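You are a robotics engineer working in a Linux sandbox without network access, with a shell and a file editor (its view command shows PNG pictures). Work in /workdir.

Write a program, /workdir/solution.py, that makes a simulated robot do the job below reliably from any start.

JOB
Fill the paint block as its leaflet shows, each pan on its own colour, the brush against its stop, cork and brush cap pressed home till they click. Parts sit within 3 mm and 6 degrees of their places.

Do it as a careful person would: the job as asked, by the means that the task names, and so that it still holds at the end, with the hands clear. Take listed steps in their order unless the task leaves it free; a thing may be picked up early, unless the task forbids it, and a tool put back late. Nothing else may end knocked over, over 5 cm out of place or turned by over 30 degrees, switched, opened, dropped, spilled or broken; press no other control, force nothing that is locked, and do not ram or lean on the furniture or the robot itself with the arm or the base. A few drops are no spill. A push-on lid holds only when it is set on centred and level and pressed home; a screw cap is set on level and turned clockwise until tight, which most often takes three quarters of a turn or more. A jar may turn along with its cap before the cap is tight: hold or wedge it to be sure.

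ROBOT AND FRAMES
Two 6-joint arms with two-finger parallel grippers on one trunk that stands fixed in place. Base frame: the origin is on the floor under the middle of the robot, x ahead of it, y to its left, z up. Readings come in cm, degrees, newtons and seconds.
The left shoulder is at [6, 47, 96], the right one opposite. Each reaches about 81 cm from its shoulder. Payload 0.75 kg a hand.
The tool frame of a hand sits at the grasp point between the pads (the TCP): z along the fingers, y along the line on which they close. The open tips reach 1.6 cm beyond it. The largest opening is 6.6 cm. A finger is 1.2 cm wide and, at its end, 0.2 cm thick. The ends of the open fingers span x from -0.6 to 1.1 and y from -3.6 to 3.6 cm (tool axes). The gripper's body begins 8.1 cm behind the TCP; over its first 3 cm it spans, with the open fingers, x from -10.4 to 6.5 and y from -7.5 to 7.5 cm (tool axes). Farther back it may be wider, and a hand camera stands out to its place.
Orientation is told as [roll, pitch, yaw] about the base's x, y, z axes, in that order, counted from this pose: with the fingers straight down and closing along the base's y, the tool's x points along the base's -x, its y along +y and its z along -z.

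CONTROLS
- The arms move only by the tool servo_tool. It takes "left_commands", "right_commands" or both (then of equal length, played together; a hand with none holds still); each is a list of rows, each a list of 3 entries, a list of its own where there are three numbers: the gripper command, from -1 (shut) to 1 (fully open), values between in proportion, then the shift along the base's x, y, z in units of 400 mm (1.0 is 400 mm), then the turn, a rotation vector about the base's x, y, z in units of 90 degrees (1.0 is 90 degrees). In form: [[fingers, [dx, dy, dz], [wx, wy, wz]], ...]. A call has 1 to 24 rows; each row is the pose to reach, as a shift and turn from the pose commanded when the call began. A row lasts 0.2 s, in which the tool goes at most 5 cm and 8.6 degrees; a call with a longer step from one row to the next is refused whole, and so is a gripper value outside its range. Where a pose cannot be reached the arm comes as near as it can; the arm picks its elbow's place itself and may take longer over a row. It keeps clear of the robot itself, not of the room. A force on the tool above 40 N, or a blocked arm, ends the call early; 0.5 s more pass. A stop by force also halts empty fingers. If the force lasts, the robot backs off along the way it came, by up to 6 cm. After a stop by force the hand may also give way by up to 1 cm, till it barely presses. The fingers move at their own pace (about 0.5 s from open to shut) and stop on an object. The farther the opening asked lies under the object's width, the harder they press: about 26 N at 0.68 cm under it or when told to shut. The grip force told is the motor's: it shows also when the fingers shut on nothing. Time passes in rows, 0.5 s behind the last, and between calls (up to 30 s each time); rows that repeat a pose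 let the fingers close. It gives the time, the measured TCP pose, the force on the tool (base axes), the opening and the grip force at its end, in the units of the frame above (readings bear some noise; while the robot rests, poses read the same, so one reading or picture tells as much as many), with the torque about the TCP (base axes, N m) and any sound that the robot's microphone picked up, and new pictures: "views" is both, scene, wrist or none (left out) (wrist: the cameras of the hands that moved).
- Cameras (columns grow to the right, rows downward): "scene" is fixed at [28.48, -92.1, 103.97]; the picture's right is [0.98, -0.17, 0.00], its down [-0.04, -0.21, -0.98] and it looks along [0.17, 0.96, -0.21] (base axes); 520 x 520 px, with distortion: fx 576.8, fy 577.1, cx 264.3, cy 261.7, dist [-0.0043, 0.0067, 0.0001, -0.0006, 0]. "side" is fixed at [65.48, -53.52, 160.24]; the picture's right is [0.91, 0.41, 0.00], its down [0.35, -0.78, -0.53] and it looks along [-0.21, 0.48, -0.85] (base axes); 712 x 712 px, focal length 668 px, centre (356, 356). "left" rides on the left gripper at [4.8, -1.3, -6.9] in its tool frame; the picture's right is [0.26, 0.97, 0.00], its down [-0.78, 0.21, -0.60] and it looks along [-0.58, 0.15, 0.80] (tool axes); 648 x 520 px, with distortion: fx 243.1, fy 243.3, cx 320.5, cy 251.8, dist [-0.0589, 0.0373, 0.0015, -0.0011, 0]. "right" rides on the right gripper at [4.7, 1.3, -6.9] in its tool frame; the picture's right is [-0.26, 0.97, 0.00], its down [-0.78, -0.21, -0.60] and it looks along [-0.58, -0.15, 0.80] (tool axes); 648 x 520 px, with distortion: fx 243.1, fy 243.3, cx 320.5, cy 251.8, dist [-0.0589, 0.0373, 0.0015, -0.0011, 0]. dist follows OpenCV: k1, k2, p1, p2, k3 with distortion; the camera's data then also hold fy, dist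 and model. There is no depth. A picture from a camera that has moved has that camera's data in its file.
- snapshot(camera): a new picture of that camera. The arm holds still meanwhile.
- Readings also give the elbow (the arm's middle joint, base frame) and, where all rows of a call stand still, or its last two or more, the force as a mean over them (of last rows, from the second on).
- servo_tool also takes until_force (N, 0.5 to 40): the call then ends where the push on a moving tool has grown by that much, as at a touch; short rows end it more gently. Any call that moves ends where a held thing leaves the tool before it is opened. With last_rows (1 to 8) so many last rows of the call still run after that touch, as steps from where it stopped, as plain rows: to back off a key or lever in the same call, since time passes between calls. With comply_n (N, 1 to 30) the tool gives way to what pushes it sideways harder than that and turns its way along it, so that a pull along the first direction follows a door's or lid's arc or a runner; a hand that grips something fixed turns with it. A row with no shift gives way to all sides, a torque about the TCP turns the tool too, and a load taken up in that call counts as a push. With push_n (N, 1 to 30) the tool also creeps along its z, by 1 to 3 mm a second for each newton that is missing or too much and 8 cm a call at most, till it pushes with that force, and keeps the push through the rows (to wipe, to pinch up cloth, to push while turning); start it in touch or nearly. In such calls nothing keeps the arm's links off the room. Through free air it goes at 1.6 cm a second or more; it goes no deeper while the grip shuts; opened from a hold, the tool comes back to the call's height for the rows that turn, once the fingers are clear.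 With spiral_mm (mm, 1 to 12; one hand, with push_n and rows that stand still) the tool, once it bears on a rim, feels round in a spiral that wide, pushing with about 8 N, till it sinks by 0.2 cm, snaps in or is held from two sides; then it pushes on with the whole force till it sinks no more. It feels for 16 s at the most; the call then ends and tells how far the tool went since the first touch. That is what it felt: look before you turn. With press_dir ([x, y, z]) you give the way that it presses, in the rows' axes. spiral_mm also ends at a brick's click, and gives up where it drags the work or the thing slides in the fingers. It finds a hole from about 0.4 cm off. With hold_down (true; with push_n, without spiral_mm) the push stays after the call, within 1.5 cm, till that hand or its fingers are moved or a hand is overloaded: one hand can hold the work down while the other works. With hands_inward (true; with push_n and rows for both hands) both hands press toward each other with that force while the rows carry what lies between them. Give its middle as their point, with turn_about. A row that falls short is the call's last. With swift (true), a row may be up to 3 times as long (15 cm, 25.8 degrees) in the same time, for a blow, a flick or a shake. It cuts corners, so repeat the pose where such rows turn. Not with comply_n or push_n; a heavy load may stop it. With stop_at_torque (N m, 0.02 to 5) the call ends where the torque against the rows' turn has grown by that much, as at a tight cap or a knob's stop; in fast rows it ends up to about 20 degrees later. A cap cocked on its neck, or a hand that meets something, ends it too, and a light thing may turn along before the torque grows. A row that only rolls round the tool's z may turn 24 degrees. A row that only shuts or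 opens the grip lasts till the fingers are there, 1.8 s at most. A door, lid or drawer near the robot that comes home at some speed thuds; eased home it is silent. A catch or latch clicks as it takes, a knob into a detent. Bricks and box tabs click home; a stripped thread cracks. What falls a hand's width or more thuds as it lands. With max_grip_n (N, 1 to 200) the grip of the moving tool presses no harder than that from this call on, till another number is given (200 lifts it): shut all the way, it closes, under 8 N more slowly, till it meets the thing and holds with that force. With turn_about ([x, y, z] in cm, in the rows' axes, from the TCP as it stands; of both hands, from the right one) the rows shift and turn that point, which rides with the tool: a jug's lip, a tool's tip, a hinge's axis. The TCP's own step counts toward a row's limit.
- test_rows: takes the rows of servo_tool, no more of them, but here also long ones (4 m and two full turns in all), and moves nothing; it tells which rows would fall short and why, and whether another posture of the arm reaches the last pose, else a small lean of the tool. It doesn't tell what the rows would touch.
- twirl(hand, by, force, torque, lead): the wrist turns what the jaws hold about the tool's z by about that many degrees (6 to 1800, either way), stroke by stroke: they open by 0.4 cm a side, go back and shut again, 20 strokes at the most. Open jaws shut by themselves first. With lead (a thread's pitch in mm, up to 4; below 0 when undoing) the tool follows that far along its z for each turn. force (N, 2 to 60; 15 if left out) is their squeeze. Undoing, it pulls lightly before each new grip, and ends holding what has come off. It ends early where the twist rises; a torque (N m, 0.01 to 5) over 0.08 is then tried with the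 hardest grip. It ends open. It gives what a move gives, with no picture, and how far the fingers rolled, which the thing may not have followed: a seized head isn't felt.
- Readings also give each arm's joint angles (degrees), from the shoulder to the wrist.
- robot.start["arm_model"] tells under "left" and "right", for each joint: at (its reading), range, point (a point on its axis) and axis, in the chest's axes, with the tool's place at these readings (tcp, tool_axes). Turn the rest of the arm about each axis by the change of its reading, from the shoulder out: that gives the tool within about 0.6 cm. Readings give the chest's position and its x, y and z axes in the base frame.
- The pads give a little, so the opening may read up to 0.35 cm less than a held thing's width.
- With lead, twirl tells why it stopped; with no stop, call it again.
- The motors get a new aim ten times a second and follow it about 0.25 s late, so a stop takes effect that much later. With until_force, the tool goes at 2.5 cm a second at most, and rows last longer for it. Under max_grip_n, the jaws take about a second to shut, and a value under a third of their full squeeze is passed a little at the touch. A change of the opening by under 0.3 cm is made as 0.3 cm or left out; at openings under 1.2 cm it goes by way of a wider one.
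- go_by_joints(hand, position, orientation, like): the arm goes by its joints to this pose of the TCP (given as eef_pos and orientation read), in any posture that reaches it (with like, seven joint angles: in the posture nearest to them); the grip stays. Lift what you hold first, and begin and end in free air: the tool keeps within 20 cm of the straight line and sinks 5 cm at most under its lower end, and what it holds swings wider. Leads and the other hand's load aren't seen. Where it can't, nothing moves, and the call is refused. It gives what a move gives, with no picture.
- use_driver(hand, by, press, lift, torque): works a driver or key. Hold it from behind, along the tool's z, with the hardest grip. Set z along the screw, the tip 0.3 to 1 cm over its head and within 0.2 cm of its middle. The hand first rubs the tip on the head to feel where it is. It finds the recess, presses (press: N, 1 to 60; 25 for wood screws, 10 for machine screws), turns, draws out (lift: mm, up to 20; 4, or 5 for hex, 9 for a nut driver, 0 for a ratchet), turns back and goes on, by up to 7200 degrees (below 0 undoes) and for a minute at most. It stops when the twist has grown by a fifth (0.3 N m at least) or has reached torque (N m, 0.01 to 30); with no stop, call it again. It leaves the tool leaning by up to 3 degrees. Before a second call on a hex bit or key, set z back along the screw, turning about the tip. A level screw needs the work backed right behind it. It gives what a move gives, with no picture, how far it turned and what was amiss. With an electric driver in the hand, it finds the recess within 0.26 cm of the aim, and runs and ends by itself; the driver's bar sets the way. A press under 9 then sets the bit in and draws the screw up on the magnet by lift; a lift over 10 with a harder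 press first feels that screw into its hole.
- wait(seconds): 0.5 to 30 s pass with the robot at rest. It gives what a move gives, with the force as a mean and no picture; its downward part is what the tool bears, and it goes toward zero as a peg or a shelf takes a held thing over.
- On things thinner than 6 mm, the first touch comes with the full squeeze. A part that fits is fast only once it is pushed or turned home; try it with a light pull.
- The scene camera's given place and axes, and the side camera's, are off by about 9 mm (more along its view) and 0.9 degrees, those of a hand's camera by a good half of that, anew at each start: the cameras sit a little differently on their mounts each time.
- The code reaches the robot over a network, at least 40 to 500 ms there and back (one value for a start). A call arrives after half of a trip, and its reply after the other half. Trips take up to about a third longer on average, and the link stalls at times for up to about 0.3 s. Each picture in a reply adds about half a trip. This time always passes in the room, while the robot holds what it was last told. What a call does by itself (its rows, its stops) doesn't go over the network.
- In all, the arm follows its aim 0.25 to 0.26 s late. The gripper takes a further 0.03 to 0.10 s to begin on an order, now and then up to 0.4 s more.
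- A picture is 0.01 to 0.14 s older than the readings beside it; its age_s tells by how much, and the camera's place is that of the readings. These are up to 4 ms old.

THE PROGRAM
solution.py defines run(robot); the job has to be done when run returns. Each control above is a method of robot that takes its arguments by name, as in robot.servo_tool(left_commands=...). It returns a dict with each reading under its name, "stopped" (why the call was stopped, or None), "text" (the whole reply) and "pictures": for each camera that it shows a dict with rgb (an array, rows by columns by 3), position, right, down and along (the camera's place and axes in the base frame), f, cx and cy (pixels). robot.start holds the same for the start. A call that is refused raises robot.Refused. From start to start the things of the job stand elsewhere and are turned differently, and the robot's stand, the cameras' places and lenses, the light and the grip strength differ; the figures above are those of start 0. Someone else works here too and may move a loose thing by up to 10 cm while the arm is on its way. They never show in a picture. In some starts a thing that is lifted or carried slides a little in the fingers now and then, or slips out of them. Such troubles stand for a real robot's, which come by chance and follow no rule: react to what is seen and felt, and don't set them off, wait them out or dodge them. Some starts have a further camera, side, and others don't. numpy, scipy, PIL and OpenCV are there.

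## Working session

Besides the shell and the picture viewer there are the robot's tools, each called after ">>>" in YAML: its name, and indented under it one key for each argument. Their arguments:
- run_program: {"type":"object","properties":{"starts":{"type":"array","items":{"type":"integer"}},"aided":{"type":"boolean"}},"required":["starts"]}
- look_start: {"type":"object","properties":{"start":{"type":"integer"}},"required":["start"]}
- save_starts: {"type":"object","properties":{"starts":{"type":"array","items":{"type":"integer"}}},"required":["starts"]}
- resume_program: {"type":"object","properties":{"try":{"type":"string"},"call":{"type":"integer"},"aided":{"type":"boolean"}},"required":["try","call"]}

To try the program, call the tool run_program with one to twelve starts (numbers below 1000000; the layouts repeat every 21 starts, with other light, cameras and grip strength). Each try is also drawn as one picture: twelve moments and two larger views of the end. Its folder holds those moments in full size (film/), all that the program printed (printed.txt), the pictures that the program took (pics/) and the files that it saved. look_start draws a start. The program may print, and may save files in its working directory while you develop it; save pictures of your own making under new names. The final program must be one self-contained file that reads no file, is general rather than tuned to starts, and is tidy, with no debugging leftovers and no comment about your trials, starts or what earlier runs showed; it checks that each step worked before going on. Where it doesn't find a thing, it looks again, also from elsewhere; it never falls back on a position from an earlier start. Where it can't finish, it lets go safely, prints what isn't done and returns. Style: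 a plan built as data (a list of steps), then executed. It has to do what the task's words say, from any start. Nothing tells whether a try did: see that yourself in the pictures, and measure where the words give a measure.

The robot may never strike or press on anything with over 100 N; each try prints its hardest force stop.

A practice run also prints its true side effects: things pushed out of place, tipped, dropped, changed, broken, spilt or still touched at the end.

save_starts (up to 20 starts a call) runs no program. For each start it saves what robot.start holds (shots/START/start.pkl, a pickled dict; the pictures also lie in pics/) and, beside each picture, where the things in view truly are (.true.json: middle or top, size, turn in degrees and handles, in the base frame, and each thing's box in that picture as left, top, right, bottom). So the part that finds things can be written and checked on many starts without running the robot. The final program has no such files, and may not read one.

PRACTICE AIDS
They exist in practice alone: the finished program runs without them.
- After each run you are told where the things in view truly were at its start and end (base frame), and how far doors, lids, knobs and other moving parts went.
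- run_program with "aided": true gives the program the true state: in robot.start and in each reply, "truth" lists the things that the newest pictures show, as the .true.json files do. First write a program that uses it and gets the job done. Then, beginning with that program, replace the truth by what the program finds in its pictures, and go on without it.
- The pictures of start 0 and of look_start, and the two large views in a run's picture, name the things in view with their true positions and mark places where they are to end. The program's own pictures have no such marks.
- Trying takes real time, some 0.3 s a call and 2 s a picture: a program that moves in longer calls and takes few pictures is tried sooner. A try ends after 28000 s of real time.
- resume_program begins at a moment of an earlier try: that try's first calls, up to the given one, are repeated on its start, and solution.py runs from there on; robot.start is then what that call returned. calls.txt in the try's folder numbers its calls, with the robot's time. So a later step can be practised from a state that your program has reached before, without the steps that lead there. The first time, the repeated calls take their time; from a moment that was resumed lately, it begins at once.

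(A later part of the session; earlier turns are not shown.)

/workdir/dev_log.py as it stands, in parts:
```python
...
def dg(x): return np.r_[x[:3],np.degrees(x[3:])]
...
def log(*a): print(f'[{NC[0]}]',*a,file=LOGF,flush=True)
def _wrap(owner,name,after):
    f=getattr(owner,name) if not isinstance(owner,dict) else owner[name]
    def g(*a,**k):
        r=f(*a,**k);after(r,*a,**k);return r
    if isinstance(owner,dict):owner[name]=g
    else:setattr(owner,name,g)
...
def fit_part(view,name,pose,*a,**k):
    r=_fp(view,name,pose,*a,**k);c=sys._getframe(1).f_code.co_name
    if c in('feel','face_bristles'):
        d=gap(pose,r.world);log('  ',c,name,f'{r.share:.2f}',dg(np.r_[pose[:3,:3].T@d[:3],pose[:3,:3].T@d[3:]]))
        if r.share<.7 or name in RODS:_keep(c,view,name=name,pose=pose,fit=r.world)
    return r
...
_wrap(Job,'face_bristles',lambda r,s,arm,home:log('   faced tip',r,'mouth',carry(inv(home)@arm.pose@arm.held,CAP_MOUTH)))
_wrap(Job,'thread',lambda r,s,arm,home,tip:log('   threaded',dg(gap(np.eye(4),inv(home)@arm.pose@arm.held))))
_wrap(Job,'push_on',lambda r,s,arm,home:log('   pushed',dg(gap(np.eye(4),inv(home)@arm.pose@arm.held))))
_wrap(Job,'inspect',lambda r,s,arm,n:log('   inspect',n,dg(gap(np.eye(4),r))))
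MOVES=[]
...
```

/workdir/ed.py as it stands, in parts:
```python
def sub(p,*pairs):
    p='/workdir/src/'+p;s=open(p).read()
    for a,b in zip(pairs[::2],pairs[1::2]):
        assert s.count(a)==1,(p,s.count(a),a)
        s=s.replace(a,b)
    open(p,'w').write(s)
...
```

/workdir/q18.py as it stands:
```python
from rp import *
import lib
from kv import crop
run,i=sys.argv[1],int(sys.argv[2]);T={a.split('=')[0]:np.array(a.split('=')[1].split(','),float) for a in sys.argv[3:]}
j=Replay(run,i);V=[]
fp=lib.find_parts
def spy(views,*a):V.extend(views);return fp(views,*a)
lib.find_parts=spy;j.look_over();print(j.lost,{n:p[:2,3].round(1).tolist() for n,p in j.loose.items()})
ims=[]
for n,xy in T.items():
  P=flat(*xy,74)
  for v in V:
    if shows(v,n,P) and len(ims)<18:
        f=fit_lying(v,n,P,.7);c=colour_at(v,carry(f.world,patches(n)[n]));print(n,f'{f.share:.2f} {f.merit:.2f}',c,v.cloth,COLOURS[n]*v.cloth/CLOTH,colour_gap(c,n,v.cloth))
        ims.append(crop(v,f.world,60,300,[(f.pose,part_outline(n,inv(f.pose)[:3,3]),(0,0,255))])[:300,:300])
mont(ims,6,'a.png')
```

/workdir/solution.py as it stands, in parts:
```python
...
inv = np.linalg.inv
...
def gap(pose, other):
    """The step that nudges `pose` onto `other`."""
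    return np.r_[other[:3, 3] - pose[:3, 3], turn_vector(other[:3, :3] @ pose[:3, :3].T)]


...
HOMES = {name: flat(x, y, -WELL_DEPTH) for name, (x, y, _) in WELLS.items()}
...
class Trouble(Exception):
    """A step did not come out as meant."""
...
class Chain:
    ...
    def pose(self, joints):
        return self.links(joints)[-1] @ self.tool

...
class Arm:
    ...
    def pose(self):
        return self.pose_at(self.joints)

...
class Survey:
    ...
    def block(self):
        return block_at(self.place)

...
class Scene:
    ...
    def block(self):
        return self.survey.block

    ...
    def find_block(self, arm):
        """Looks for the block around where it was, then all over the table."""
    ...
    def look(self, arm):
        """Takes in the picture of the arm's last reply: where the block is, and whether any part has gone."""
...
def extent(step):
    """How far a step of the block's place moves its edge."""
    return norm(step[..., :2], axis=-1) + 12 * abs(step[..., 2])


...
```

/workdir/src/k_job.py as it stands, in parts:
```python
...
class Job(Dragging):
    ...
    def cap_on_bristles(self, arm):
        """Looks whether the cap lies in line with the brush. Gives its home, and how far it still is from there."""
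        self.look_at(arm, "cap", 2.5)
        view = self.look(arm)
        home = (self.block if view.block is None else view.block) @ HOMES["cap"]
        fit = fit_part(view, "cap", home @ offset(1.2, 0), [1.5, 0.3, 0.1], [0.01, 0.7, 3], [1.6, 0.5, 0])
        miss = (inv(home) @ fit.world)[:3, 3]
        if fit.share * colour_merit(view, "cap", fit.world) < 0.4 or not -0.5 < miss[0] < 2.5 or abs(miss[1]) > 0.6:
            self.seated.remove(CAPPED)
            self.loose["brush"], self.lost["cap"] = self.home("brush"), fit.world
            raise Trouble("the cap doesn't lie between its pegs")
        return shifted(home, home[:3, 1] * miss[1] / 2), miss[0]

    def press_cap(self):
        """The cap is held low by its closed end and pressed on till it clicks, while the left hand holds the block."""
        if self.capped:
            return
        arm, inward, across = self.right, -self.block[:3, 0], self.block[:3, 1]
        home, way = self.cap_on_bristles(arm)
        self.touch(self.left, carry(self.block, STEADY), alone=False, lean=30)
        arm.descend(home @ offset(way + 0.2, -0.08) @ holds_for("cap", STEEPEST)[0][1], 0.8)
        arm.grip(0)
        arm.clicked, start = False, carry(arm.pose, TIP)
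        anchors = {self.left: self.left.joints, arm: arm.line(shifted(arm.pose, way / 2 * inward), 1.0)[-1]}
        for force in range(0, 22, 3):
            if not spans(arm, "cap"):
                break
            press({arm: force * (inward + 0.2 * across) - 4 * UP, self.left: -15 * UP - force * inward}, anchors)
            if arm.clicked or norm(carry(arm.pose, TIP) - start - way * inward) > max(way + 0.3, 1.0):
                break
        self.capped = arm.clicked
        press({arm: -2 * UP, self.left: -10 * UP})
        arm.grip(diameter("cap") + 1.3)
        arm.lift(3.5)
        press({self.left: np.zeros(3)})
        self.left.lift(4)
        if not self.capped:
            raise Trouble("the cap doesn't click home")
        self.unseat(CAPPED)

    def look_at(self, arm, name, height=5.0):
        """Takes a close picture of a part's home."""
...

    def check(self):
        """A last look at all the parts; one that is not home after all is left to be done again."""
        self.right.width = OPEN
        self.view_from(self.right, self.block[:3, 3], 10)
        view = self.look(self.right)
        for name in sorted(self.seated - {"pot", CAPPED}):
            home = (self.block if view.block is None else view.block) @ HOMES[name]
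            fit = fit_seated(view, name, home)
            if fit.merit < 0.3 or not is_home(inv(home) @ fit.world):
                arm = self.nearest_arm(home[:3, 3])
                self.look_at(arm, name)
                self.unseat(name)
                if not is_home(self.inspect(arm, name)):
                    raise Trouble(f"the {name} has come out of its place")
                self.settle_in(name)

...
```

```bash
cd /workdir && cat src/c_vision.py src/j_block.py; cat build.py ed.py
```

```text
# ---------------------------------------------------------------- pictures and edge fitting

class View:
    """A picture with its lens, its camera's pose and a mask of what is hidden in it."""

    def __init__(self, data):
        self.rgb = np.asarray(data["rgb"], np.float32)
        self.smooth = cv2.GaussianBlur(self.rgb, (0, 0), 0.7)
        self.focal = np.array([data["f"], data.get("fy", data["f"])])
        self.centre = np.array([data["cx"], data["cy"]])
        self.dist = np.array(data.get("dist", np.zeros(5)), float)
        self.pose = frame(upright(np.array([data["right"], data["down"], data["along"]]).T), data["position"])
        self.hidden = np.zeros(self.rgb.shape[:2], np.uint8)
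        self.keenness = 0.8                             # how many pixels an edge may lie off its true place

    def tints(self):
        """The same view with light and shade taken out."""
        view = copy.copy(self)
        view.rgb, view.smooth = [1500 * (image + 5) / (image + 5).sum(-1, keepdims=True)
                                 for image in (self.rgb, self.smooth)]
        view.keenness = 1.3
        return view

    def project(self, points):
        """Pixels of points given in the camera's frame."""
        xy = np.clip(points[..., :2] / np.maximum(points[..., 2:], 0.3), -2.5, 2.5)
        x, y = xy[..., 0], xy[..., 1]
        k1, k2, p1, p2, k3 = self.dist
        r2 = x * x + y * y
        radial = 1 + r2 * (k1 + r2 * (k2 + r2 * k3))
        bent = np.stack([x * radial + 2 * p1 * x * y + p2 * (r2 + 2 * x * x),
                         y * radial + 2 * p2 * x * y + p1 * (r2 + 2 * y * y)], -1)
        return bent * self.focal + self.centre

    def pixels(self, world_points):
        return self.project(carry(inv(self.pose), world_points))

    def clear(self, pixels, mask=None):
        """Which pixels lie inside the picture and are not hidden."""
        height, width = self.hidden.shape
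        u, v = np.rint(pixels[..., 0]).astype(int), np.rint(pixels[..., 1]).astype(int)
        inside = (u > 2) & (u < width - 3) & (v > 2) & (v < height - 3)
        hidden = self.hidden if mask is None else self.hidden | mask
        return inside & (hidden[np.clip(v, 0, height - 1), np.clip(u, 0, width - 1)] == 0)

    def cover(self, hulls, margin=3):
        """A mask of the convex bodies whose corners are given in the camera's frame."""
        mask = np.zeros_like(self.hidden)
        for points in hulls:
            if (points[:, 2] > 0.5).any():
                outline = cv2.convexHull(np.rint(self.project(points)).astype(np.int32))
                cv2.fillConvexPoly(mask, outline, 1)
        return cv2.dilate(mask, np.ones((2 * margin + 1,) * 2, np.uint8))

    def from_above(self, low, high, height, step):
        """The plane at `height` as a map (rows along x, columns along y), and where it was seen."""
        x, y = np.meshgrid(np.arange(low[0], high[0], step), np.arange(low[1], high[1], step), indexing="ij")
        pixels = self.pixels(np.stack([x, y, np.full(x.shape, height)], -1))
        return sample(self.smooth, pixels), self.clear(pixels)


def sample(image, pixels):
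    grid = pixels.astype(np.float32).reshape(len(pixels), -1, 2)
    values = cv2.remap(image, grid, None, cv2.INTER_LINEAR, borderMode=cv2.BORDER_REPLICATE)
    return values.reshape(pixels.shape[:-1] + image.shape[2:])


# An edge table has one row for each point on a body's outline: the point, the outline's direction,
# a direction across it, and the way the colour changes going across (zeros where any change will do).

def edges(points, tangents, across, change):
    return np.hstack([np.broadcast_to(part, np.shape(points))
                      for part in (points, tangents, across, unit(change))])


def circle_edges(centre, radius, change, count=32, across=None):
    out = ring(count)
    return edges(centre + radius * out, np.cross(UP, out), out if across is None else across, change)


def line_edges(start, end, across, change, count):
    share = (np.arange(count)[:, None] + 0.5) / count
    start, end = np.asarray(start, float), np.asarray(end, float)
    return edges(start + (end - start) * share, unit(end - start), across, change)


def drawn(view, pose, table):
    """Where an edge table falls in the picture: pixels and normals."""
    points = carry(pose, table[:, :3])
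    pixels = view.project(points)
    tangents = unit(view.project(points + 0.01 * table[:, 3:6] @ pose[:3, :3].T) - pixels)
    across = view.project(points + 0.01 * table[:, 6:9] @ pose[:3, :3].T) - pixels
    normals = np.c_[-tangents[:, 1], tangents[:, 0]]
    return pixels, normals * np.where((normals * across).sum(1) < 0, -1, 1)[:, None]


def strength(slopes, change):
    """How well colour slopes (..., point, rgb) agree with the expected changes."""
    return np.where(change.any(1), (slopes * change).sum(-1), norm(slopes, axis=-1))


def find_edges(view, pixels, normals, change, reach):
    """The offset along each normal of the best edge within reach, and whether there is one."""
    offsets = np.arange(-reach - 1, reach + 1.01, 0.5)
    profile = sample(view.smooth, pixels + normals * offsets[:, None, None])
    slope = strength(profile[2:] - profile[:-2], change)
    middle = offsets[2:-2, None]
    peaks = (slope[1:-1] >= slope[:-2]) & (slope[1:-1] > slope[2:]) & (slope[1:-1] > 6)
    merit = peaks * np.minimum(slope[1:-1], 40) * np.exp(-(middle / reach) ** 2)
    best, each = merit.argmax(0), np.arange(len(pixels))
    before, peak, after = slope[best, each], slope[best + 1, each], slope[best + 2, each]
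    between = 0.25 * (before - after) / np.minimum(before - 2 * peak + after, -1e-6)
    return middle[best, 0] + np.clip(between, -0.5, 0.5), peaks[best, each]


def best_of(view, poses, table, mask=None, blur=1.5):
    """The pose (camera's frame) among `poses` at which the picture shows the edges best."""
    image = cv2.GaussianBlur(view.rgb, (0, 0), blur)
    normals = drawn(view, poses[len(poses) // 2], table)[1]
    pixels = view.project(table[:, :3] @ poses[:, :3, :3].transpose(0, 2, 1) + poses[:, None, :3, 3])
    slopes = sample(image, pixels + blur * normals) - sample(image, pixels - blur * normals)
    merit = np.clip(strength(slopes, table[:, 9:]), -15, 45) - 5
    return poses[(merit * view.clear(pixels, mask)).sum(1).argmax()]


class Fit:
    """A body's pose in a camera's frame, fitted to the edges of a picture.

    `outline` gives the edge table for an eye at a point of the body's frame. `spread` has a column
    for each way in which the body may lie off `expected`, as long as its usual amount.
    """

    def __init__(self, view, outline, expected, spread, reaches, start=None, mask=None):
        self.pose = expected if start is None else start
        self.covariance = spread @ spread.T
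        self.sought, self.shown = 0, 0.0                # the outline's points in view, as a number and a share
        self.share = self.loose_share = 0.0             # the share of those with an edge right on them, or near
        amounts = np.linalg.lstsq(spread, gap(expected, self.pose), rcond=None)[0]
        for reach in reaches:
            table = outline(inv(self.pose)[:3, 3])
            pixels, normals = drawn(view, self.pose, table)
            shown = view.clear(pixels, mask)
            if shown.sum() < 10:
                self.share = self.loose_share = 0.0
                return
            self.sought, self.shown = shown.sum(), shown.mean()
            table, pixels, normals = table[shown], pixels[shown], normals[shown]
            offsets, found = find_edges(view, pixels, normals, table[:, 9:], reach)
            marks = pixels + normals * offsets[:, None]

            def misses(a):
                pose = nudged(expected, spread @ a)
                return ((view.project(carry(pose, table[:, :3])) - marks) * normals).sum(1)

            for _ in range(3):
                miss = misses(amounts)
                slopes = np.array([(misses(amounts + 0.01 * e) - miss) / 0.01 for e in np.eye(len(amounts))])
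                noise = 0.2 * reach
                weights = found / (noise ** 2 + miss ** 2) / 2
                normal = (slopes * weights) @ slopes.T + np.eye(len(amounts))
                amounts = amounts - np.linalg.solve(normal, (slopes * weights) @ miss + amounts)
            self.pose = nudged(expected, spread @ amounts)
            self.share, self.loose_share = [np.mean(found & (abs(misses(amounts)) < k * view.keenness)) for k in (1, 2)]
            self.covariance = spread @ inv(normal) @ spread.T


def spread_of(axes, shifts, turns):
    """Freedom to shift along and turn about the columns of `axes` (cm and degrees)."""
    spread = np.zeros((6, 6))
    spread[:3, :3] = axes * shifts
    spread[3:, 3:] = axes * np.radians(turns)
    return spread


def swept(pose, axes, reaches, steps):
    """The pose shifted over a grid along the columns of `axes`."""
    lines = [np.arange(-np.ceil(r / s), np.ceil(r / s) + 1) * s for r, s in zip(reaches, steps)]
    shifts = np.stack(np.meshgrid(*lines), -1).reshape(-1, len(lines)) @ axes.T
    poses = np.tile(pose, (len(shifts), 1, 1))
    poses[:, :3, 3] += shifts
    return poses


# ---------------------------------------------------------------- outlines

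BRIGHTER = np.ones(3)
GREENER = np.array([0.0, 1.0, -0.15])
YELLOWER = np.array([0.0, 1.0, -0.35])
ANY = np.zeros(3)
BLEED = 0.0035                                          # the angle by which a bright ground eats into a dark rod's tint


def finger_corners(opening):
    """For each finger: a point up its back, the two corners of its tip, a point up its far edge."""
    corners = np.array([[1.26, 1.12, -0.84], [0.76, 0.06, 1.66], [-0.24, 0.01, 1.56], [-1.62, 0.38, -2.44]])
    return [(corners + (0, opening / 2, 0)) * (1, side, 1) for side in (-1, 1)]


def finger_outline(opening):
    table = []
    for side, (back, near, far, edge) in zip((-1, 1), finger_corners(opening)):
        table += [line_edges(back, near + 0.08 * (back - near), (1, 0, 1), BRIGHTER, 20),
                  line_edges(near + 0.15 * (far - near), far + 0.15 * (near - far), (0, -side, 1), BRIGHTER, 10),
                  line_edges(far + 0.05 * (edge - far), edge, (-1, -side, 0), BRIGHTER, 20)]
    return np.vstack(table)


def block_outline(eye, filled=()):
    """The block's top, with its empty wells and the low parts that sit in the others."""
    corners = np.array([[-1, -1, 0], [1, -1, 0], [1, 1, 0], [-1, 1, 0]]) * np.r_[BLOCK_HALF, 0]
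    table = [line_edges(a, b, np.cross(b - a, UP), (-1, -0.3, 0.2), 40)
             for a, b in zip(corners, np.roll(corners, -1, 0))]
    for name, (x, y, radius) in WELLS.items():
        centre, foot = np.array([x, y, 0]), HOMES[name][:3, 3]
        if name in filled:
            if name != "pot":
                table.append(round_outline(name, eye - foot)[:40 if name in PAINT else 48:2] + np.r_[foot, [0] * 9])
            continue
        rim = circle_edges(centre, radius - 0.015, BRIGHTER, int(20 * radius))
        table.append(rim[((eye - rim[:, :3]) * rim[:, 6:9]).sum(1) < 0])
        if name in PAINT:
            spot = circle_edges(centre - 0.68 * UP, 0.97, 0.9 * WOOD - PAINT[name], 16)
            exits = spot[:, :3] + (eye - spot[:, :3]) * 0.68 / (eye[2] + 0.68)
            table.append(spot[norm(exits - centre, axis=1) < radius - 0.2])
    return np.vstack(table)


def facing(table, eye, least):
    """The rows of a ring of edges where the wall faces the eye (or, for `least` below 0, away from it)."""
    lean = (unit(table[:, :3] * (1, 1, 0)) * unit(eye - table[:, :3])).sum(1)
    return table[lean > least] if least > 0 else table[lean < -least]


def round_outline(name, eye, sunk=False):
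    """The edges of a round part, in a frame at the middle of its foot."""
    if name in PAINT:
        paint = WHITE - PAINT[name]
        table = [circle_edges(1.6 * UP, 1.265, paint, 40),
                 facing(circle_edges(1.6 * UP, 1.405, (-0.5, -0.5, -0.6), 32), eye, -0.05),
                 facing(circle_edges(1.42 * UP, 1.4, paint, 32, UP), eye, 0.25)]
        if not sunk:
            table.append(facing(circle_edges(0.75 * UP, 1.4, -paint, 48, UP), eye, 0.25))
    elif name == "dish":
        table = [circle_edges(1.8 * UP, 2.09, BRIGHTER, 48), circle_edges(1.8 * UP, 2.4, -BRIGHTER, 48)]
    elif name == "pot":
        table = [circle_edges(4.2 * UP, 1.7, BRIGHTER, 64),
                 facing(circle_edges(4.2 * UP, 2.0, ANY, 24), eye, -0.05)]
    else:
        table = [facing(circle_edges(2.2 * UP, 1.99, ANY, 64), eye, -0.02),
                 facing(circle_edges(2.2 * UP, 1.99, -BRIGHTER, 32), eye, 0.2),
                 facing(circle_edges(1.1 * UP, 1.99, ANY, 48, UP), eye, 0.2)]
    return np.vstack(table)


def flank_edges(profile, eye, change, density=3):
    """The two sides of a body turned about x from a profile of (x, radius) points."""
    towards, table = unit(eye * (0, 1, 1)), []
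    profile = [(x, radius - BLEED * norm(eye - x * AHEAD)) for x, radius in profile]
    for (x0, r0), (x1, r1) in zip(profile[:-1], profile[1:]):
        slope = (r1 - r0) / (x1 - x0)
        cosine = (r0 + slope * (eye[0] - x0)) / norm(eye[1:])
        for side in (-1, 1) if abs(cosine) < 1 else ():
            out = cosine * towards + side * np.sqrt(1 - cosine ** 2) * np.cross(AHEAD, towards)
            table.append(line_edges(x0 * AHEAD + r0 * out, x1 * AHEAD + r1 * out, out - slope * AHEAD,
                                    change, int(np.ceil(density * np.hypot(x1 - x0, r1 - r0)))))
    return np.vstack(table + [np.zeros((0, 12))])


def hoop_edges(x, radius, eye, change, count, side=1):
    """The half of a hoop about x that is turned to the eye (side 1) or away from it (side -1)."""
    towards, angles = side * unit(eye * (0, 1, 1)), np.linspace(-1, 1, count)[:, None]
    out = np.cos(angles) * towards + np.sin(angles) * np.cross(AHEAD, towards)
    return edges(x * AHEAD + radius * out, np.cross(AHEAD, out), AHEAD, change)


def dome_edges(x, radius, eye, change, end):
    """The outline of a half ball at x that closes the end (1 or -1) of a rod."""
    sight, radius = unit(eye - x * AHEAD), radius - BLEED * norm(eye - x * AHEAD)
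    side, angles = unit(np.cross(AHEAD, sight)), np.linspace(-1.2, 1.2, 10)[:, None]
    out = np.cos(angles) * end * np.cross(sight, side) + np.sin(angles) * side
    return edges(x * AHEAD + radius * out, np.cross(sight, out), out, change)


# Rods are fitted to tints. There the handle and the cap are greener, and the bristles less green, than all around.

def bristle_outline(eye, density=10):
    return flank_edges([(4.25, 0.42), (4.9, 0.43), (5.5, 0.34), (6.2, 0.12)], eye, GREENER, density)


def brush_outline(eye, capped):
    """The brush, in a frame at its middle with x toward its tip."""
    table = [flank_edges([(-5.65, 0.62), (2.8, 0.67)], eye, -GREENER), dome_edges(-5.8, 0.62, eye, -GREENER, -1)]
    if capped:
        table += [flank_edges([(2.9, 0.64), (6.6, 0.64)], eye, -GREENER), hoop_edges(2.7, 0.65, eye, (1, 0, -1), 10)]
    else:
        table += [bristle_outline(eye, 3), hoop_edges(2.8, 0.5 if eye[0] > 2.8 else 0.65, eye, -GREENER, 8),
                  hoop_edges(4.2, 0.39 if eye[0] > 4.2 else 0.48, eye, (1, -0.5, -0.5), 8)]
    return np.vstack(table)


def cap_outline(eye):
    """The cap, in a frame at its middle with x toward its closed end."""
    table = [flank_edges([(-2.05, 0.65), (1.9, 0.65)], eye, -YELLOWER)] * 2
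    for end, radius in ((-1, 0.62), (1, 0.55)):
        table.append(hoop_edges(2.1 * end, radius, eye, -end * YELLOWER, 10, -1 if end * eye[0] > 2.1 else 1))
    return np.vstack(table)


def part_outline(name, eye):
    if name in BRUSHES:
        return brush_outline(eye, name == CAPPED)
    return cap_outline(eye) if name == "cap" else round_outline(name, eye)
# ---------------------------------------------------------------- drawing the block within easy reach

STEADY = np.array([-8.4, BED, 0.0])                     # where the left hand holds the block down
WALLS = [(np.array(WELLS[a][:2]), np.array(WELLS[b][:2]), {a, b}) for a in PAINT for b in PAINT
         if 0 < norm(np.subtract(WELLS[a], WELLS[b])) < 6.5]


def beyond_block(places, points):
    """How far points lie outside the block when it stands at these places."""
    offsets = (points[:, 0] + 1j * points[:, 1] - (places[..., :1] + 1j * places[..., 1:2])) * np.exp(-1j * places[..., 2:])
    return np.hypot(np.maximum(abs(offsets.real) - BLOCK_HALF[0], 0), np.maximum(abs(offsets.imag) - BLOCK_HALF[1], 0))


def extent(step):
    """How far a step of the block's place moves its edge."""
    return norm(step[..., :2], axis=-1) + 12 * abs(step[..., 2])


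def routes_from(place, front):
    """Routes of two straight legs to places where the brush's bed faces the robot: start, corner and end."""
    yaw = np.clip(wrap(place[2] + np.pi / 2), -0.17, 0.17) - np.pi / 2
    yaw = place[2] + wrap(yaw - place[2])
    ends = np.array([(*place[:2], yaw)] + [(x, y, yaw) for x in front + np.arange(9.5, 22, 1.5) for y in range(-16, 9, 2)])
    shares = np.array([(a, b, c) for a in (0, 0.5, 1) for b in (0, 0.5, 1) for c in (0, 0.5, 1)])
    corners = place + shares * (ends[:, None] - place)
    return np.stack(np.broadcast_arrays(place, corners, ends[:, None]), 2)


def course(routes):
    return np.concatenate([np.linspace(routes[..., k, :], routes[..., k + 1, :], 8, axis=-2) for k in (0, 1)], -2)


class Dragging(Hands):
    """The far wells are at the edge of the arms' reach, so the block is drawn nearer before it is filled."""

    def efforts(self, ends):
        """For each place of the block: the work with each round part if it is left or set aside, and the rest."""
        def lean(arm, point):
            return arm.lean_for(np.array([carry(block_at(end), point) for end in ends]))

        left, aside = {}, {}
        for name in set(GRIP_HEIGHTS) & set(self.loose):
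            leans = np.array([lean(arm, HOMES[name][:3, 3]) for arm in self.arms])
            strain = 0.04 * np.maximum(leans - 10, 0) + 0.5 * np.maximum(leans - 20, 0)
            far = np.array([[arm.lean_for(self.loose[name][:3, 3]) > STEEPEST - 3] for arm in self.arms])
            left[name], aside[name] = (strain + far).min(0), strain.min(0) + 1
        rest = sum(0.5 * np.maximum(lean(arm, point) - most, 0) for arm, point, most in (
            (self.right, HOMES["brush"][:3, 3], 12), (self.right, (3, BED, 0), 0), (self.left, STEADY, 28)))
        return left, aside, rest

    def best_route(self):
        """The route that makes the least work in all, and the parts that stand in its way."""
        place = self.survey.place
        routes = routes_from(place, self.bench.front)
        places = course(routes)
        fixed = (self.relief("block", *(set(SIZES) - {"brush"})) > 0).astype(np.uint8)
        border = MAP[fixed > cv2.erode(fixed, disc(CELL))][::4]
        border = border[norm(border[:, :2] - (place[:2] + (self.bench.front + 12, 0)) / 2, axis=1) < 30]
        room = np.array([beyond_block(each, border).min(-1) for each in places])
        left, aside, rest = self.efforts(routes[:, 0, 2])
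        legs = extent(np.diff(routes, axis=2))
        costs = (rest[:, None] + (0.02 * legs + 0.5 * (legs > 1.0)).sum(-1)
                 + 10 * np.maximum(np.minimum(room[..., 0], 1.5) - 0.2 - room.min(-1), 0)
                 + 2 * np.maximum(self.bench.front + 9 - places[..., 0].min(-1), 0))
        blocked = {}
        for name in set(self.loose) - {"brush"}:
            radius = 2.2 if name == "cap" else SIZES[name][0]
            clear = beyond_block(places, self.loose[name][None, :2, 3])[..., 0] - radius
            blocked[name] = clear.min(-1) < np.minimum(clear[..., 0] - 0.2, 0.9)
            costs += np.where(blocked[name], *(each.get(name, np.full(len(rest), usual))[:, None]
                                               for each, usual in ((aside, 2), (left, 0))))
        best = np.unravel_index(costs.argmin(), costs.shape)
        return routes[best], [name for name in blocked if blocked[name][best]]

    def draw_block_near(self):
        if self.station is not None and (extent(self.survey.place - self.station) < 4 or len(self.seated) > 6):
            return
        self.find_lost()
        for _ in range(30):
            route, in_way = self.best_route()
            legs = extent(np.diff(route, axis=0))
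            if legs.sum() < 1.5:
                self.station = self.survey.place
                return
            if in_way:
                swept_over = relief_of([carry(block_at(place), BLOCK_BODY) for place in course(route)])
                name = max(in_way, key=lambda name: abs(self.loose[name][1, 3]) - self.loose[name][0, 3])
                self.set_aside(name, block_at(route[2]), grown(swept_over, 0.5) > 0)
            else:
                self.drag(route[1] if legs[0] > 1.0 else route[2])
            self.find_lost()
        raise Trouble("the block doesn't come near")

    def best_stroke(self, goal):
        """The pinch of a wall between two wells that takes the block farthest: arm, hold, opening and end place."""
        places = np.linspace(self.survey.place, goal, 9)
        blocks, relief, strokes = np.array([block_at(place) for place in places]), self.relief("block"), []
        for a, b, names in WALLS:
            for lean in range(-10, 41, 10) if not names & self.seated else ():
                hold = tool_at(np.r_[(a + b) / 2, -0.3], heading(b - a) - np.pi / 2, np.radians(lean))
                tools = blocks @ hold
                crowded = crowding(shifted(tools, UP * 0.3), relief, norm(b - a))
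                for arm in self.arms:
                    good = (arm.spare(tools) > 0.6) & (crowded < 10)
                    last = np.argmin(np.r_[good, False]) - 1
                    if last > 0:
                        cost = 0.05 * abs(lean) + 0.1 * norm(a + b) + 0.5 * arm.parked - 0.3 * norm(b - a) - 2 * last
                        strokes.append((cost, arm, hold, norm(b - a) - 0.1, tools[:last + 1], places[last]))
        for _, arm, hold, opening, tools, end in sorted(strokes, key=lambda stroke: stroke[0]):
            joints = [arm.joints_for(tool) for tool in tools]
            if all(each is not None for each in joints) and abs(np.diff(joints, axis=0)).max() < 0.5:
                return arm, hold, opening, end
        raise Trouble("the block can't be pinched")

    def drag(self, goal):
        """One stroke toward a place."""
        arm, hold, arm.width, end = self.best_stroke(goal)
        before = self.survey.place
        self.travel(arm, shifted(self.block @ hold, UP * 4), look=True)
        if self.look(arm).block is None:
            self.find_block(arm)
            return
        if self.lost or extent(self.survey.place - before) > 2:
            return
        arm.descend(self.block @ hold, 0.8)
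        wall = arm.width + 0.1 - 2.9
        if abs(arm.grip(0) - wall) > 0.4:
            raise Trouble("the block's wall is not between the fingers")
        hold = inv(self.block) @ arm.pose
        count = int(extent(end - self.survey.place) / 0.7) + 2
        try:
            arm.follow(arm.through([block_at(place) @ hold for place in np.linspace(self.survey.place, end, count)]),
                       rest=2, free=False)
        finally:
            self.survey.place = place_of(arm.pose @ inv(hold))
            self.survey.loosen(2.0)
        press({arm: np.zeros(3)})
        arm.grip(wall + 2)
        arm.lift(5, look=True)
        if self.track_block(hand_view(arm), slack=2.0) is None:
            self.find_block(arm)
import sys,glob
parts=[open(f).read().rstrip('\n') for f in sorted(glob.glob('/workdir/src/*.py'))]
if len(sys.argv)>1:
    parts+= [open(f).read() for f in sys.argv[1:]]
open('/workdir/solution.py','w').write('\n\n\n'.join(parts).rstrip('\n')+'\n')
def sub(p,*pairs):
    p='/workdir/src/'+p;s=open(p).read()
    for a,b in zip(pairs[::2],pairs[1::2]):
        assert s.count(a)==1,(p,s.count(a),a)
        s=s.replace(a,b)
    open(p,'w').write(s)
def between(p,a,b,new):
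    p='/workdir/src/'+p;s=open(p).read();i=s.index(a);j=s.index(b,i) if b else len(s)
    open(p,'w').write(s[:i]+new+s[j:])
```

```bash
cd /workdir && python - <<'EOF'
from ed import *
sub('k_job.py',
'''        arm, inward, across = self.right, -self.block[:3, 0], self.block[:3, 1]
        home, way = self.cap_on_bristles(arm)
''','''        arm = self.right
        home, way = self.cap_on_bristles(arm)
        inward, across = -home[:3, 0], home[:3, 1]
''',
'''        self.look_at(arm, "cap", 2.5)
        view = self.look(arm)
        home = (self.block if view.block is None else view.block) @ HOMES["cap"]
        fit = fit_part(''','''        view, home = self.close_look(arm, "cap", 2.5)
        fit = fit_part(''',
'''    def check(self):''','''    def close_look(self, arm, name, height):
        """A close picture of a part's home, and that home as seen from there."""
        for _ in range(3):
            self.look_at(arm, name, height)
            before, view = self.survey.place, self.look(arm)
            if view.block is None:
                self.find_block(arm)
            elif extent(self.survey.place - before) < 1.0:
                return view, view.block @ HOMES[name]
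        raise Trouble("the block doesn't show from close by")

    def check(self):''')
s=open('dev_log.py').read()
s=s.replace("""_wrap(Job,'thread',lambda r,s,arm,home,tip:log('   threaded',dg(gap(np.eye(4),inv(home)@arm.pose@arm.held))))
_wrap(Job,'push_on',lambda r,s,arm,home:log('   pushed',dg(gap(np.eye(4),inv(home)@arm.pose@arm.held))))
""","""_wrap(Job,'cap_on_bristles',lambda r,s,arm:log('   cap on bristles: way',r[1]))
""")
s=s.replace("if c in('feel','face_bristles'):","if c in('feel','face_bristles','cap_on_bristles'):")
open('dev_log.py','w').write(s)
EOF
cat x_cap.py; cat t11.py | head -50; python build.py dev_log.py && python -c "import ast;ast.parse(open('solution.py').read())"; python q18.py 020 49 purple=42.4,25.3; cat q12.py
```

```text
PLAN[:]=[p for p in PLAN if not p[0].startswith(('seat the','cork')) or p[0]=='seat the dish']
from sv import *
import sys
start=pickle.load(open('runs/015_start7/log.pkl','rb'))[0]
class Sim(Job):
    def pick(s,arm,name,pose,hold):
        arm.part,arm.held=name,inv(hold);s.out.append(f"{name[:3]}{arm.side[0].upper()}{round(np.degrees(tilt(hold@frame(FINGERS_DOWN))))}");del s.loose[name]
        for a in s.arms:a.parked=a is not arm
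        return True
    def put_down(s,arm,spot):
        spot=spot[0]
        assert way_to(arm,arm.part,spot,inv(arm.held),s.relief(),-.3)[1] is not None
        s.loose[arm.part]=spot;arm.part=None;s.out[-1]+=f">({spot[0,3]:.0f},{spot[1,3]:.0f})"
    def drag(s,goal):
        arm,hold,o,end=s.best_stroke(goal);s.survey.place=end;s.out.append(f"DRAG{arm.side[0].upper()}{round(np.degrees(tilt(hold@frame(FINGERS_DOWN))))}({end[0]:.0f},{end[1]:.0f},{np.degrees(end[2]):.0f})")
for i in map(int,sys.argv[1:]):
    T=truth_of(i)
    if i+21<40:T={**truth_of(i+21),**T}
    j=Sim(Fake(start));j.out=[];j.mouth_known=True;b=T['paint block'];j.survey=Survey(j.arms,[*b['centre'][:2],np.radians(b['yaw'])])
    for n,f in NAMES.items():
        if f in T:t=T[f];j.loose[n]=flat(*t['centre'][:2],74+LYING.get(n,[0])[0],np.radians(t.get('yaw',0)-(90 if n=='brush' else 0)))
    if 'brush' in j.loose and j.loose['brush'][1,0]>0:j.loose['brush']=j.loose['brush']@flat(0,0,0,np.pi)
    B=Bench.__new__(Bench);j.bench=B;B.front=35.5;l=T.get('paint set leaflet');x0=l['centre'][0]-9.65 if l else carry(j.block,BLOCK_BODY)[:,0].max()+2.5;y0=l['centre'][1] if l else b['centre'][1]
    X,Y=MAP[...,0],MAP[...,1];B.leaflet=(np.maximum(X-x0,0)*2.3*(abs(Y-y0)<21)).astype(np.float32);r=T['brush rest']
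    rest=relief_of([carry(flat(*r['centre'],np.radians(r['yaw'])),box_corners([-4,-2.6,0],[4,2.6,1]))])>0
    B.cloth=(X>35.5)&(Y>-54)&(Y<max(p[1,3] for p in j.loose.values())+4)&(B.leaflet==0)&~rest;B.clutter=~B.cloth&(X>37);t0=time.time();p0=j.survey.place*[1,1,57.3]
    try:
        j.draw_block_near();j.out.append('|')
        for n in PARTS:
            if n in j.loose:a=j.fetch(n);a.part=None;j.seated.add(n)
    except Trouble as e:j.out.append(f'TROUBLE {e}')
    print(i,p0.round(),' '.join(j.out),f'{time.time()-t0:.0f}s',flush=True)
{} {'red': [38.9, 7.5], 'orange': [64.7, 18.4], 'yellow': [54.2, 14.6], 'blue': [65.5, 12.4], 'purple': [42.5, 25.3], 'pink': [58.5, 7.9], 'black': [46.8, 17.2], 'brown': [41.4, 15.2], 'green': [49.4, 5.9], 'dish': [42.4, -4.1], 'pot': [45.6, -16.0], 'cork': [53.8, -41.9], 'brush': [41.2, -26.1], 'cap': [52.5, -29.1]}
purple 1.00 0.99 [169.97  98.58 161.07] [187.96 181.57 178.07] [171.51  97.24 164.71] 0.2604167
purple 0.98 0.96 [156.17  85.92 150.03] [178.33 171.41 167.71] [162.73  91.79 155.13] 0.26143193
from rp import *
import lib,multiprocessing as mp
cv2.setNumThreads(1)
def one(a):
    run,i=a
    j=Replay(run,i);M=[]
    fl=lib.fit_lying
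    def spy(v,n,p,s):
        f=fl(v,n,p,s);M.append((n,f.merit,f.share,f.world));return f
    lib.fit_lying=spy
    try:j.look_over()
    except Exception as e:return f'{run} {i} ERR {e!r}'
    finally:lib.fit_lying=fl
    old=pickle.load(open(f'runs/{run}_start{i}/state.pkl','rb'))[1];s=f'{run} {i} lost {list(j.lost)}'
    for n in PARTS:
        if n in RODS and n in j.loose and n in old:
            P=j.loose[n];d=dg(gap(old[n],P))
            near=sorted([m for k,m,sh,w in M if k==n and norm(w[:2,3]-P[:2,3])<1.5 and (n=='cap' or w[:3,0]@P[:3,0]>0)],reverse=True)[:4]
            far=sorted([m for k,m,sh,w in M if k==n and not(norm(w[:2,3]-P[:2,3])<1.5 and (n=='cap' or w[:3,0]@P[:3,0]>0))],reverse=True)[:2]
            s+=f' | {n} d{d[[0,1,2,5]]} z{P[2,3]:.2f} near{np.array(near)} far{np.array(far)}'
        elif n in j.loose and n in old and norm(old[n][:2,3]-j.loose[n][:2,3])>.7:s+=f' DIFF {n}'
    return s
if __name__=='__main__':
    A=[('017',i) for i in(23,24,26,27,28,33)]+[('019',i) for i in(2,6)]
    with mp.Pool(2) as p:
        for r in p.imap(one,A):print(r,flush=True)
```

```bash
cd /workdir && python build.py dev_log.py x_cap.py
```

```text
(no output)
```

>>> run_program:
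  starts: [47,49,41,44,5,12]

```text
start 47: the program ran to its end; ended at 344 s after 114 calls; force stops 0; side effects: none; picture: runs/021_start47/film.png
truly, at the start (base frame, cm): paint block middle [59.5, -2.5, 75.3], turned -89.0 degrees; yellow paint pan middle [59.3, 22.0, 74.8], turned -91.0 degrees; orange paint pan middle [72.4, 27.2, 74.8], turned -58.0 degrees; red paint pan middle [41.8, -1.6, 74.8], turned -8.0 degrees; pink paint pan middle [61.0, 13.3, 74.8], turned -91.0 degrees; purple paint pan middle [40.5, 23.2, 74.8], turned 104.0 degrees; blue paint pan middle [53.2, 19.7, 74.8], turned -150.0 degrees; green paint pan middle [53.6, 11.5, 74.8], turned -94.0 degrees; brown paint pan middle [43.1, 8.4, 74.8], turned -127.0 degrees; black paint pan middle [49.1, 29.0, 74.8], turned 35.0 degrees; teal water pot middle [41.5, -9.5, 76.1], turned -144.0 degrees; white mixing dish middle [54.6, -39.8, 74.9], turned -52.0 degrees; pocket brush middle [56.4, -27.8, 75.2], turned -2.0 degrees; cork stopper middle [71.5, -29.3, 75.1], turned -162.0 degrees; brass brush cap middle [44.5, -32.2, 74.6], turned -47.0 degrees; brush rest middle [56.6, -26.4, 74.6], turned -92.0 degrees
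truly, at the end (base frame, cm): paint block middle [45.7, -0.9, 75.3], turned -90.0 degrees; yellow paint pan middle [59.3, 22.0, 74.8], turned -91.0 degrees; orange paint pan middle [72.4, 27.2, 74.8], turned -58.0 degrees; red paint pan middle [47.3, -17.0, 74.8], turned -24.0 degrees; pink paint pan middle [61.0, 13.3, 74.8], turned -91.0 degrees; purple paint pan middle [40.5, 23.2, 74.8], turned 104.0 degrees; blue paint pan middle [53.2, 19.7, 74.8], turned -150.0 degrees; green paint pan middle [53.6, 11.5, 74.8], turned -94.0 degrees; brown paint pan middle [43.5, 12.9, 74.8], turned -124.0 degrees; black paint pan middle [49.1, 29.0, 74.8], turned 35.0 degrees; teal water pot middle [41.4, -17.2, 76.1], turned -151.0 degrees; white mixing dish middle [44.1, -7.6, 75.8], turned -25.0 degrees; pocket brush middle [39.0, -0.7, 76.2], turned 0.0 degrees; cork stopper middle [71.5, -29.3, 75.1], turned -162.0 degrees; brass brush cap middle [39.0, -5.5, 76.2], turned 180.0 degrees; flax quill middle [32.2, 49.3, 75.2], turned 180.0 degrees
the paint block is filled

start 49: the program ran to its end; ended at 371 s after 130 calls; force stops 0; side effects: none; picture: runs/021_start49/film.png
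truly, at the start (base frame, cm): paint block middle [58.7, -8.3, 75.3], turned -88.0 degrees; yellow paint pan middle [54.1, 14.6, 74.8], turned 52.0 degrees; orange paint pan middle [64.5, 18.4, 74.8], turned -153.0 degrees; red paint pan middle [38.7, 7.5, 74.8], turned -99.0 degrees; pink paint pan middle [58.3, 7.7, 74.8], turned -97.0 degrees; purple paint pan middle [42.4, 25.3, 74.8], turned -36.0 degrees; blue paint pan middle [65.3, 12.3, 74.8], turned -145.0 degrees; green paint pan middle [49.3, 5.9, 74.8], turned 170.0 degrees; brown paint pan middle [41.3, 15.2, 74.8], turned 133.0 degrees; black paint pan middle [46.7, 17.2, 74.8], turned -108.0 degrees; teal water pot middle [45.3, -16.0, 76.1], turned -71.0 degrees; white mixing dish middle [42.2, -4.2, 74.9], turned 63.0 degrees; pocket brush middle [41.1, -26.3, 75.2], turned 16.0 degrees; cork stopper middle [53.8, -42.1, 75.1], turned 69.0 degrees; brass brush cap middle [52.4, -29.2, 74.6], turned -10.0 degrees; brush rest middle [40.7, -24.9, 74.6], turned -74.0 degrees
truly, at the end (base frame, cm): paint block middle [45.8, 1.7, 75.3], turned -90.0 degrees; yellow paint pan middle [54.1, 14.6, 74.8], turned 52.0 degrees; orange paint pan middle [64.5, 18.4, 74.8], turned -153.0 degrees; red paint pan middle [40.0, 20.5, 74.8], turned -86.0 degrees; pink paint pan middle [57.9, 19.0, 74.8], turned -89.0 degrees; purple paint pan middle [42.4, 25.3, 74.8], turned -36.0 degrees; blue paint pan middle [65.3, 12.3, 74.8], turned -145.0 degrees; green paint pan middle [51.7, 19.6, 74.8], turned -178.0 degrees; brown paint pan middle [41.3, 15.2, 74.8], turned 133.0 degrees; black paint pan middle [46.7, 17.2, 74.8], turned -108.0 degrees; teal water pot middle [45.3, -16.0, 76.1], turned -71.0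 degrees; white mixing dish middle [44.2, -5.0, 75.8], turned 51.0 degrees; pocket brush middle [39.1, 2.0, 76.2], turned 0.0 degrees; cork stopper middle [53.8, -42.1, 75.1], turned 69.0 degrees; brass brush cap middle [39.1, -2.9, 76.2], turned 0.0 degrees; iris leaf quill middle [28.2, 44.4, 75.2], turned 0.0 degrees
the paint block is filled

start 41: the program ran to its end; ended at 359 s after 120 calls; force stops 0; side effects: none; picture: runs/021_start41/film.png
truly, at the start (base frame, cm): paint block middle [56.2, -7.0, 75.3], turned -90.0 degrees; yellow paint pan middle [45.0, 9.4, 74.8], turned -75.0 degrees; orange paint pan middle [57.6, 20.0, 74.8], turned -93.0 degrees; red paint pan middle [37.6, -7.1, 74.8], turned -178.0 degrees; pink paint pan middle [62.2, 9.8, 74.8], turned -109.0 degrees; purple paint pan middle [44.5, 20.5, 74.8], turned 137.0 degrees; blue paint pan middle [63.8, 17.8, 74.8], turned -129.0 degrees; green paint pan middle [56.0, 9.0, 74.8], turned 164.0 degrees; brown paint pan middle [42.2, 3.3, 74.8], turned -102.0 degrees; black paint pan middle [47.5, 14.9, 74.8], turned -118.0 degrees; teal water pot middle [66.1, -38.3, 76.1], turned -123.0 degrees; white mixing dish middle [60.7, -27.6, 74.9], turned 40.0 degrees; pocket brush middle [40.2, -21.0, 75.2], turned -11.0 degrees; cork stopper middle [40.6, -33.6, 75.1], turned 60.0 degrees; brass brush cap middle [50.4, -38.0, 74.6], turned -146.0 degrees; brush rest middle [40.6, -19.5, 74.6], turned -101.0 degrees
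truly, at the end (base frame, cm): paint block middle [45.4, 1.4, 75.3], turned -90.0 degrees; yellow paint pan middle [42.2, 14.1, 74.8], turned -73.0 degrees; orange paint pan middle [57.6, 20.0, 74.8], turned -93.0 degrees; red paint pan middle [46.5, -21.2, 74.8], turned 143.0 degrees; pink paint pan middle [62.2, 9.8, 74.8], turned -109.0 degrees; purple paint pan middle [44.5, 20.5, 74.8], turned 137.0 degrees; blue paint pan middle [63.8, 17.8, 74.8], turned -129.0 degrees; green paint pan middle [52.1, 21.3, 74.8], turned 172.0 degrees; brown paint pan middle [52.9, 16.1, 74.8], turned -85.0 degrees; black paint pan middle [47.5, 14.9, 74.8], turned -118.0 degrees; teal water pot middle [66.1, -38.3, 76.1], turned -123.0 degrees; white mixing dish middle [43.7, -5.1, 75.8], turned 98.0 degrees; pocket brush middle [38.7, 1.7, 76.2], turned 180.0 degrees; cork stopper middle [40.6, -33.6, 75.1], turned 60.0 degrees; brass brush cap middle [38.7, -3.1, 76.2], turned 0.0 degrees; iris leaf quill middle [28.2, 44.3, 75.2], turned 0.0 degrees
the paint block is filled

start 44: the program ran to its end; ended at 316 s after 103 calls; force stops 0; side effects: none; picture: runs/021_start44/film.png
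truly, at the start (base frame, cm): paint block middle [54.9, 2.8, 75.3], turned -97.0 degrees; yellow paint pan middle [64.8, 24.3, 74.8], turned -123.0 degrees; orange paint pan middle [58.7, 31.1, 74.8], turned -81.0 degrees; red paint pan middle [59.4, 16.9, 74.8], turned -11.0 degrees; pink paint pan middle [64.6, 17.5, 74.8], turned -90.0 degrees; purple paint pan middle [40.1, 30.2, 74.8], turned -93.0 degrees; blue paint pan middle [53.2, 27.2, 74.8], turned -100.0 degrees; green paint pan middle [52.2, 17.9, 74.8], turned -171.0 degrees; brown paint pan middle [39.8, 14.4, 74.8], turned -54.0 degrees; black paint pan middle [40.6, 21.2, 74.8], turned 78.0 degrees; teal water pot middle [41.2, 4.5, 76.1], turned -1.0 degrees; white mixing dish middle [54.1, -17.1, 74.9], turned -109.0 degrees; pocket brush middle [45.2, -17.3, 75.2], turned 28.0 degrees; cork stopper middle [60.9, -28.6, 75.1], turned 19.0 degrees; brass brush cap middle [43.7, -28.1, 74.6], turned -133.0 degrees; brush rest middle [44.6, -16.0, 74.6], turned -62.0 degrees
truly, at the end (base frame, cm): paint block middle [45.5, 1.2, 75.3], turned -98.0 degrees; yellow paint pan middle [64.8, 24.3, 74.8], turned -123.0 degrees; orange paint pan middle [58.7, 31.1, 74.8], turned -81.0 degrees; red paint pan middle [59.4, 16.9, 74.8], turned -11.0 degrees; pink paint pan middle [64.6, 17.5, 74.8], turned -90.0 degrees; purple paint pan middle [40.1, 30.2, 74.8], turned -93.0 degrees; blue paint pan middle [53.2, 27.2, 74.8], turned -100.0 degrees; green paint pan middle [52.2, 17.9, 74.8], turned -171.0 degrees; brown paint pan middle [39.8, 14.4, 74.8], turned -54.0 degrees; black paint pan middle [40.6, 21.2, 74.8], turned 78.0 degrees; teal water pot middle [40.4, -22.6, 76.1], turned -21.0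 degrees; white mixing dish middle [42.9, -5.1, 75.8], turned -93.0 degrees; pocket brush middle [38.8, 2.3, 76.2], turned -8.0 degrees; cork stopper middle [60.9, -28.6, 75.1], turned 19.0 degrees; brass brush cap middle [38.1, -2.4, 76.2], turned 172.0 degrees; iris leaf quill middle [28.2, 54.4, 75.2], turned 0.0 degrees
the paint block is filled

start 5: the program ran to its end; ended at 340 s after 124 calls; force stops 0; side effects: none; picture: runs/021_start5/film.png
truly, at the start (base frame, cm): paint block middle [59.5, -2.5, 75.3], turned -89.0 degrees; yellow paint pan middle [59.3, 22.0, 74.8], turned -91.0 degrees; orange paint pan middle [72.4, 27.2, 74.8], turned -58.0 degrees; red paint pan middle [41.8, -1.6, 74.8], turned -8.0 degrees; pink paint pan middle [61.0, 13.3, 74.8], turned -91.0 degrees; purple paint pan middle [40.5, 23.2, 74.8], turned 104.0 degrees; blue paint pan middle [53.2, 19.7, 74.8], turned -150.0 degrees; green paint pan middle [53.6, 11.5, 74.8], turned -94.0 degrees; brown paint pan middle [43.1, 8.4, 74.8], turned -127.0 degrees; black paint pan middle [49.1, 29.0, 74.8], turned 35.0 degrees; teal water pot middle [41.5, -9.5, 76.1], turned -144.0 degrees; white mixing dish middle [54.6, -39.8, 74.9], turned -52.0 degrees; pocket brush middle [56.4, -27.8, 75.2], turned -2.0 degrees; cork stopper middle [71.5, -29.3, 75.1], turned -162.0 degrees; brass brush cap middle [44.5, -32.2, 74.6], turned -47.0 degrees; brush rest middle [56.6, -26.4, 74.6], turned -92.0 degrees
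truly, at the end (base frame, cm): paint block middle [45.8, -0.8, 75.3], turned -89.0 degrees; yellow paint pan middle [59.3, 22.0, 74.8], turned -91.0 degrees; orange paint pan middle [72.4, 27.2, 74.8], turned -58.0 degrees; red paint pan middle [48.0, -16.9, 74.8], turned -25.0 degrees; pink paint pan middle [61.0, 13.3, 74.8], turned -91.0 degrees; purple paint pan middle [40.5, 23.2, 74.8], turned 104.0 degrees; blue paint pan middle [53.2, 19.7, 74.8], turned -150.0 degrees; green paint pan middle [53.6, 11.5, 74.8], turned -94.0 degrees; brown paint pan middle [43.1, 12.9, 74.8], turned -123.0 degrees; black paint pan middle [49.1, 29.0, 74.8], turned 35.0 degrees; teal water pot middle [42.2, -16.9, 76.1], turned -141.0 degrees; white mixing dish middle [44.2, -7.4, 75.8], turned -25.0 degrees; pocket brush middle [39.0, -0.6, 76.2], turned 0.0 degrees; cork stopper middle [71.5, -29.3, 75.1], turned -162.0 degrees; brass brush cap middle [39.0, -5.4, 76.2], turned 0.0 degrees; flax quill middle [32.2, 49.3, 75.2], turned 180.0 degrees
the paint block is filled

start 12: the program ran to its end; ended at 336 s after 106 calls; force stops 0; side effects: none; picture: runs/021_start12/film.png
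truly, at the start (base frame, cm): paint block middle [56.7, 0.1, 75.3], turned -90.0 degrees; yellow paint pan middle [50.6, 25.8, 74.8], turned -169.0 degrees; orange paint pan middle [57.3, 33.7, 74.8], turned -60.0 degrees; red paint pan middle [41.8, 8.6, 74.8], turned -165.0 degrees; pink paint pan middle [56.2, 17.5, 74.8], turned 133.0 degrees; purple paint pan middle [40.0, 30.4, 74.8], turned 152.0 degrees; blue paint pan middle [60.9, 23.0, 74.8], turned 152.0 degrees; green paint pan middle [47.6, 15.4, 74.8], turned 125.0 degrees; brown paint pan middle [42.7, 21.0, 74.8], turned -148.0 degrees; black paint pan middle [47.0, 32.3, 74.8], turned 158.0 degrees; teal water pot middle [48.1, -32.3, 76.1], turned -158.0 degrees; white mixing dish middle [39.0, -4.0, 74.9], turned 52.0 degrees; pocket brush middle [41.4, -19.8, 75.2], turned -21.0 degrees; cork stopper middle [59.9, -17.7, 75.1], turned 147.0 degrees; brass brush cap middle [50.4, -23.9, 74.6], turned -159.0 degrees; brush rest middle [42.0, -18.4, 74.6], turned -111.0 degrees
truly, at the end (base frame, cm): paint block middle [45.5, 2.3, 75.3], turned -90.0 degrees; yellow paint pan middle [50.6, 25.8, 74.8], turned -169.0 degrees; orange paint pan middle [57.3, 33.7, 74.8], turned -60.0 degrees; red paint pan middle [40.2, 16.1, 74.8], turned -160.0 degrees; pink paint pan middle [56.2, 17.5, 74.8], turned 133.0 degrees; purple paint pan middle [40.0, 30.4, 74.8], turned 152.0 degrees; blue paint pan middle [60.9, 23.0, 74.8], turned 152.0 degrees; green paint pan middle [47.6, 15.4, 74.8], turned 125.0 degrees; brown paint pan middle [42.7, 21.0, 74.8], turned -148.0 degrees; black paint pan middle [47.0, 32.3, 74.8], turned 158.0 degrees; teal water pot middle [48.1, -32.3, 76.1], turned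 -158.0 degrees; white mixing dish middle [44.0, -4.2, 75.8], turned 58.0 degrees; pocket brush middle [38.9, 2.5, 76.2], turned -1.0 degrees; cork stopper middle [59.9, -17.7, 75.1], turned 147.0 degrees; brass brush cap middle [38.8, -2.3, 76.2], turned 179.0 degrees; iris leaf quill middle [28.2, 54.3, 75.2], turned 0.0 degrees
the paint block is filled
```

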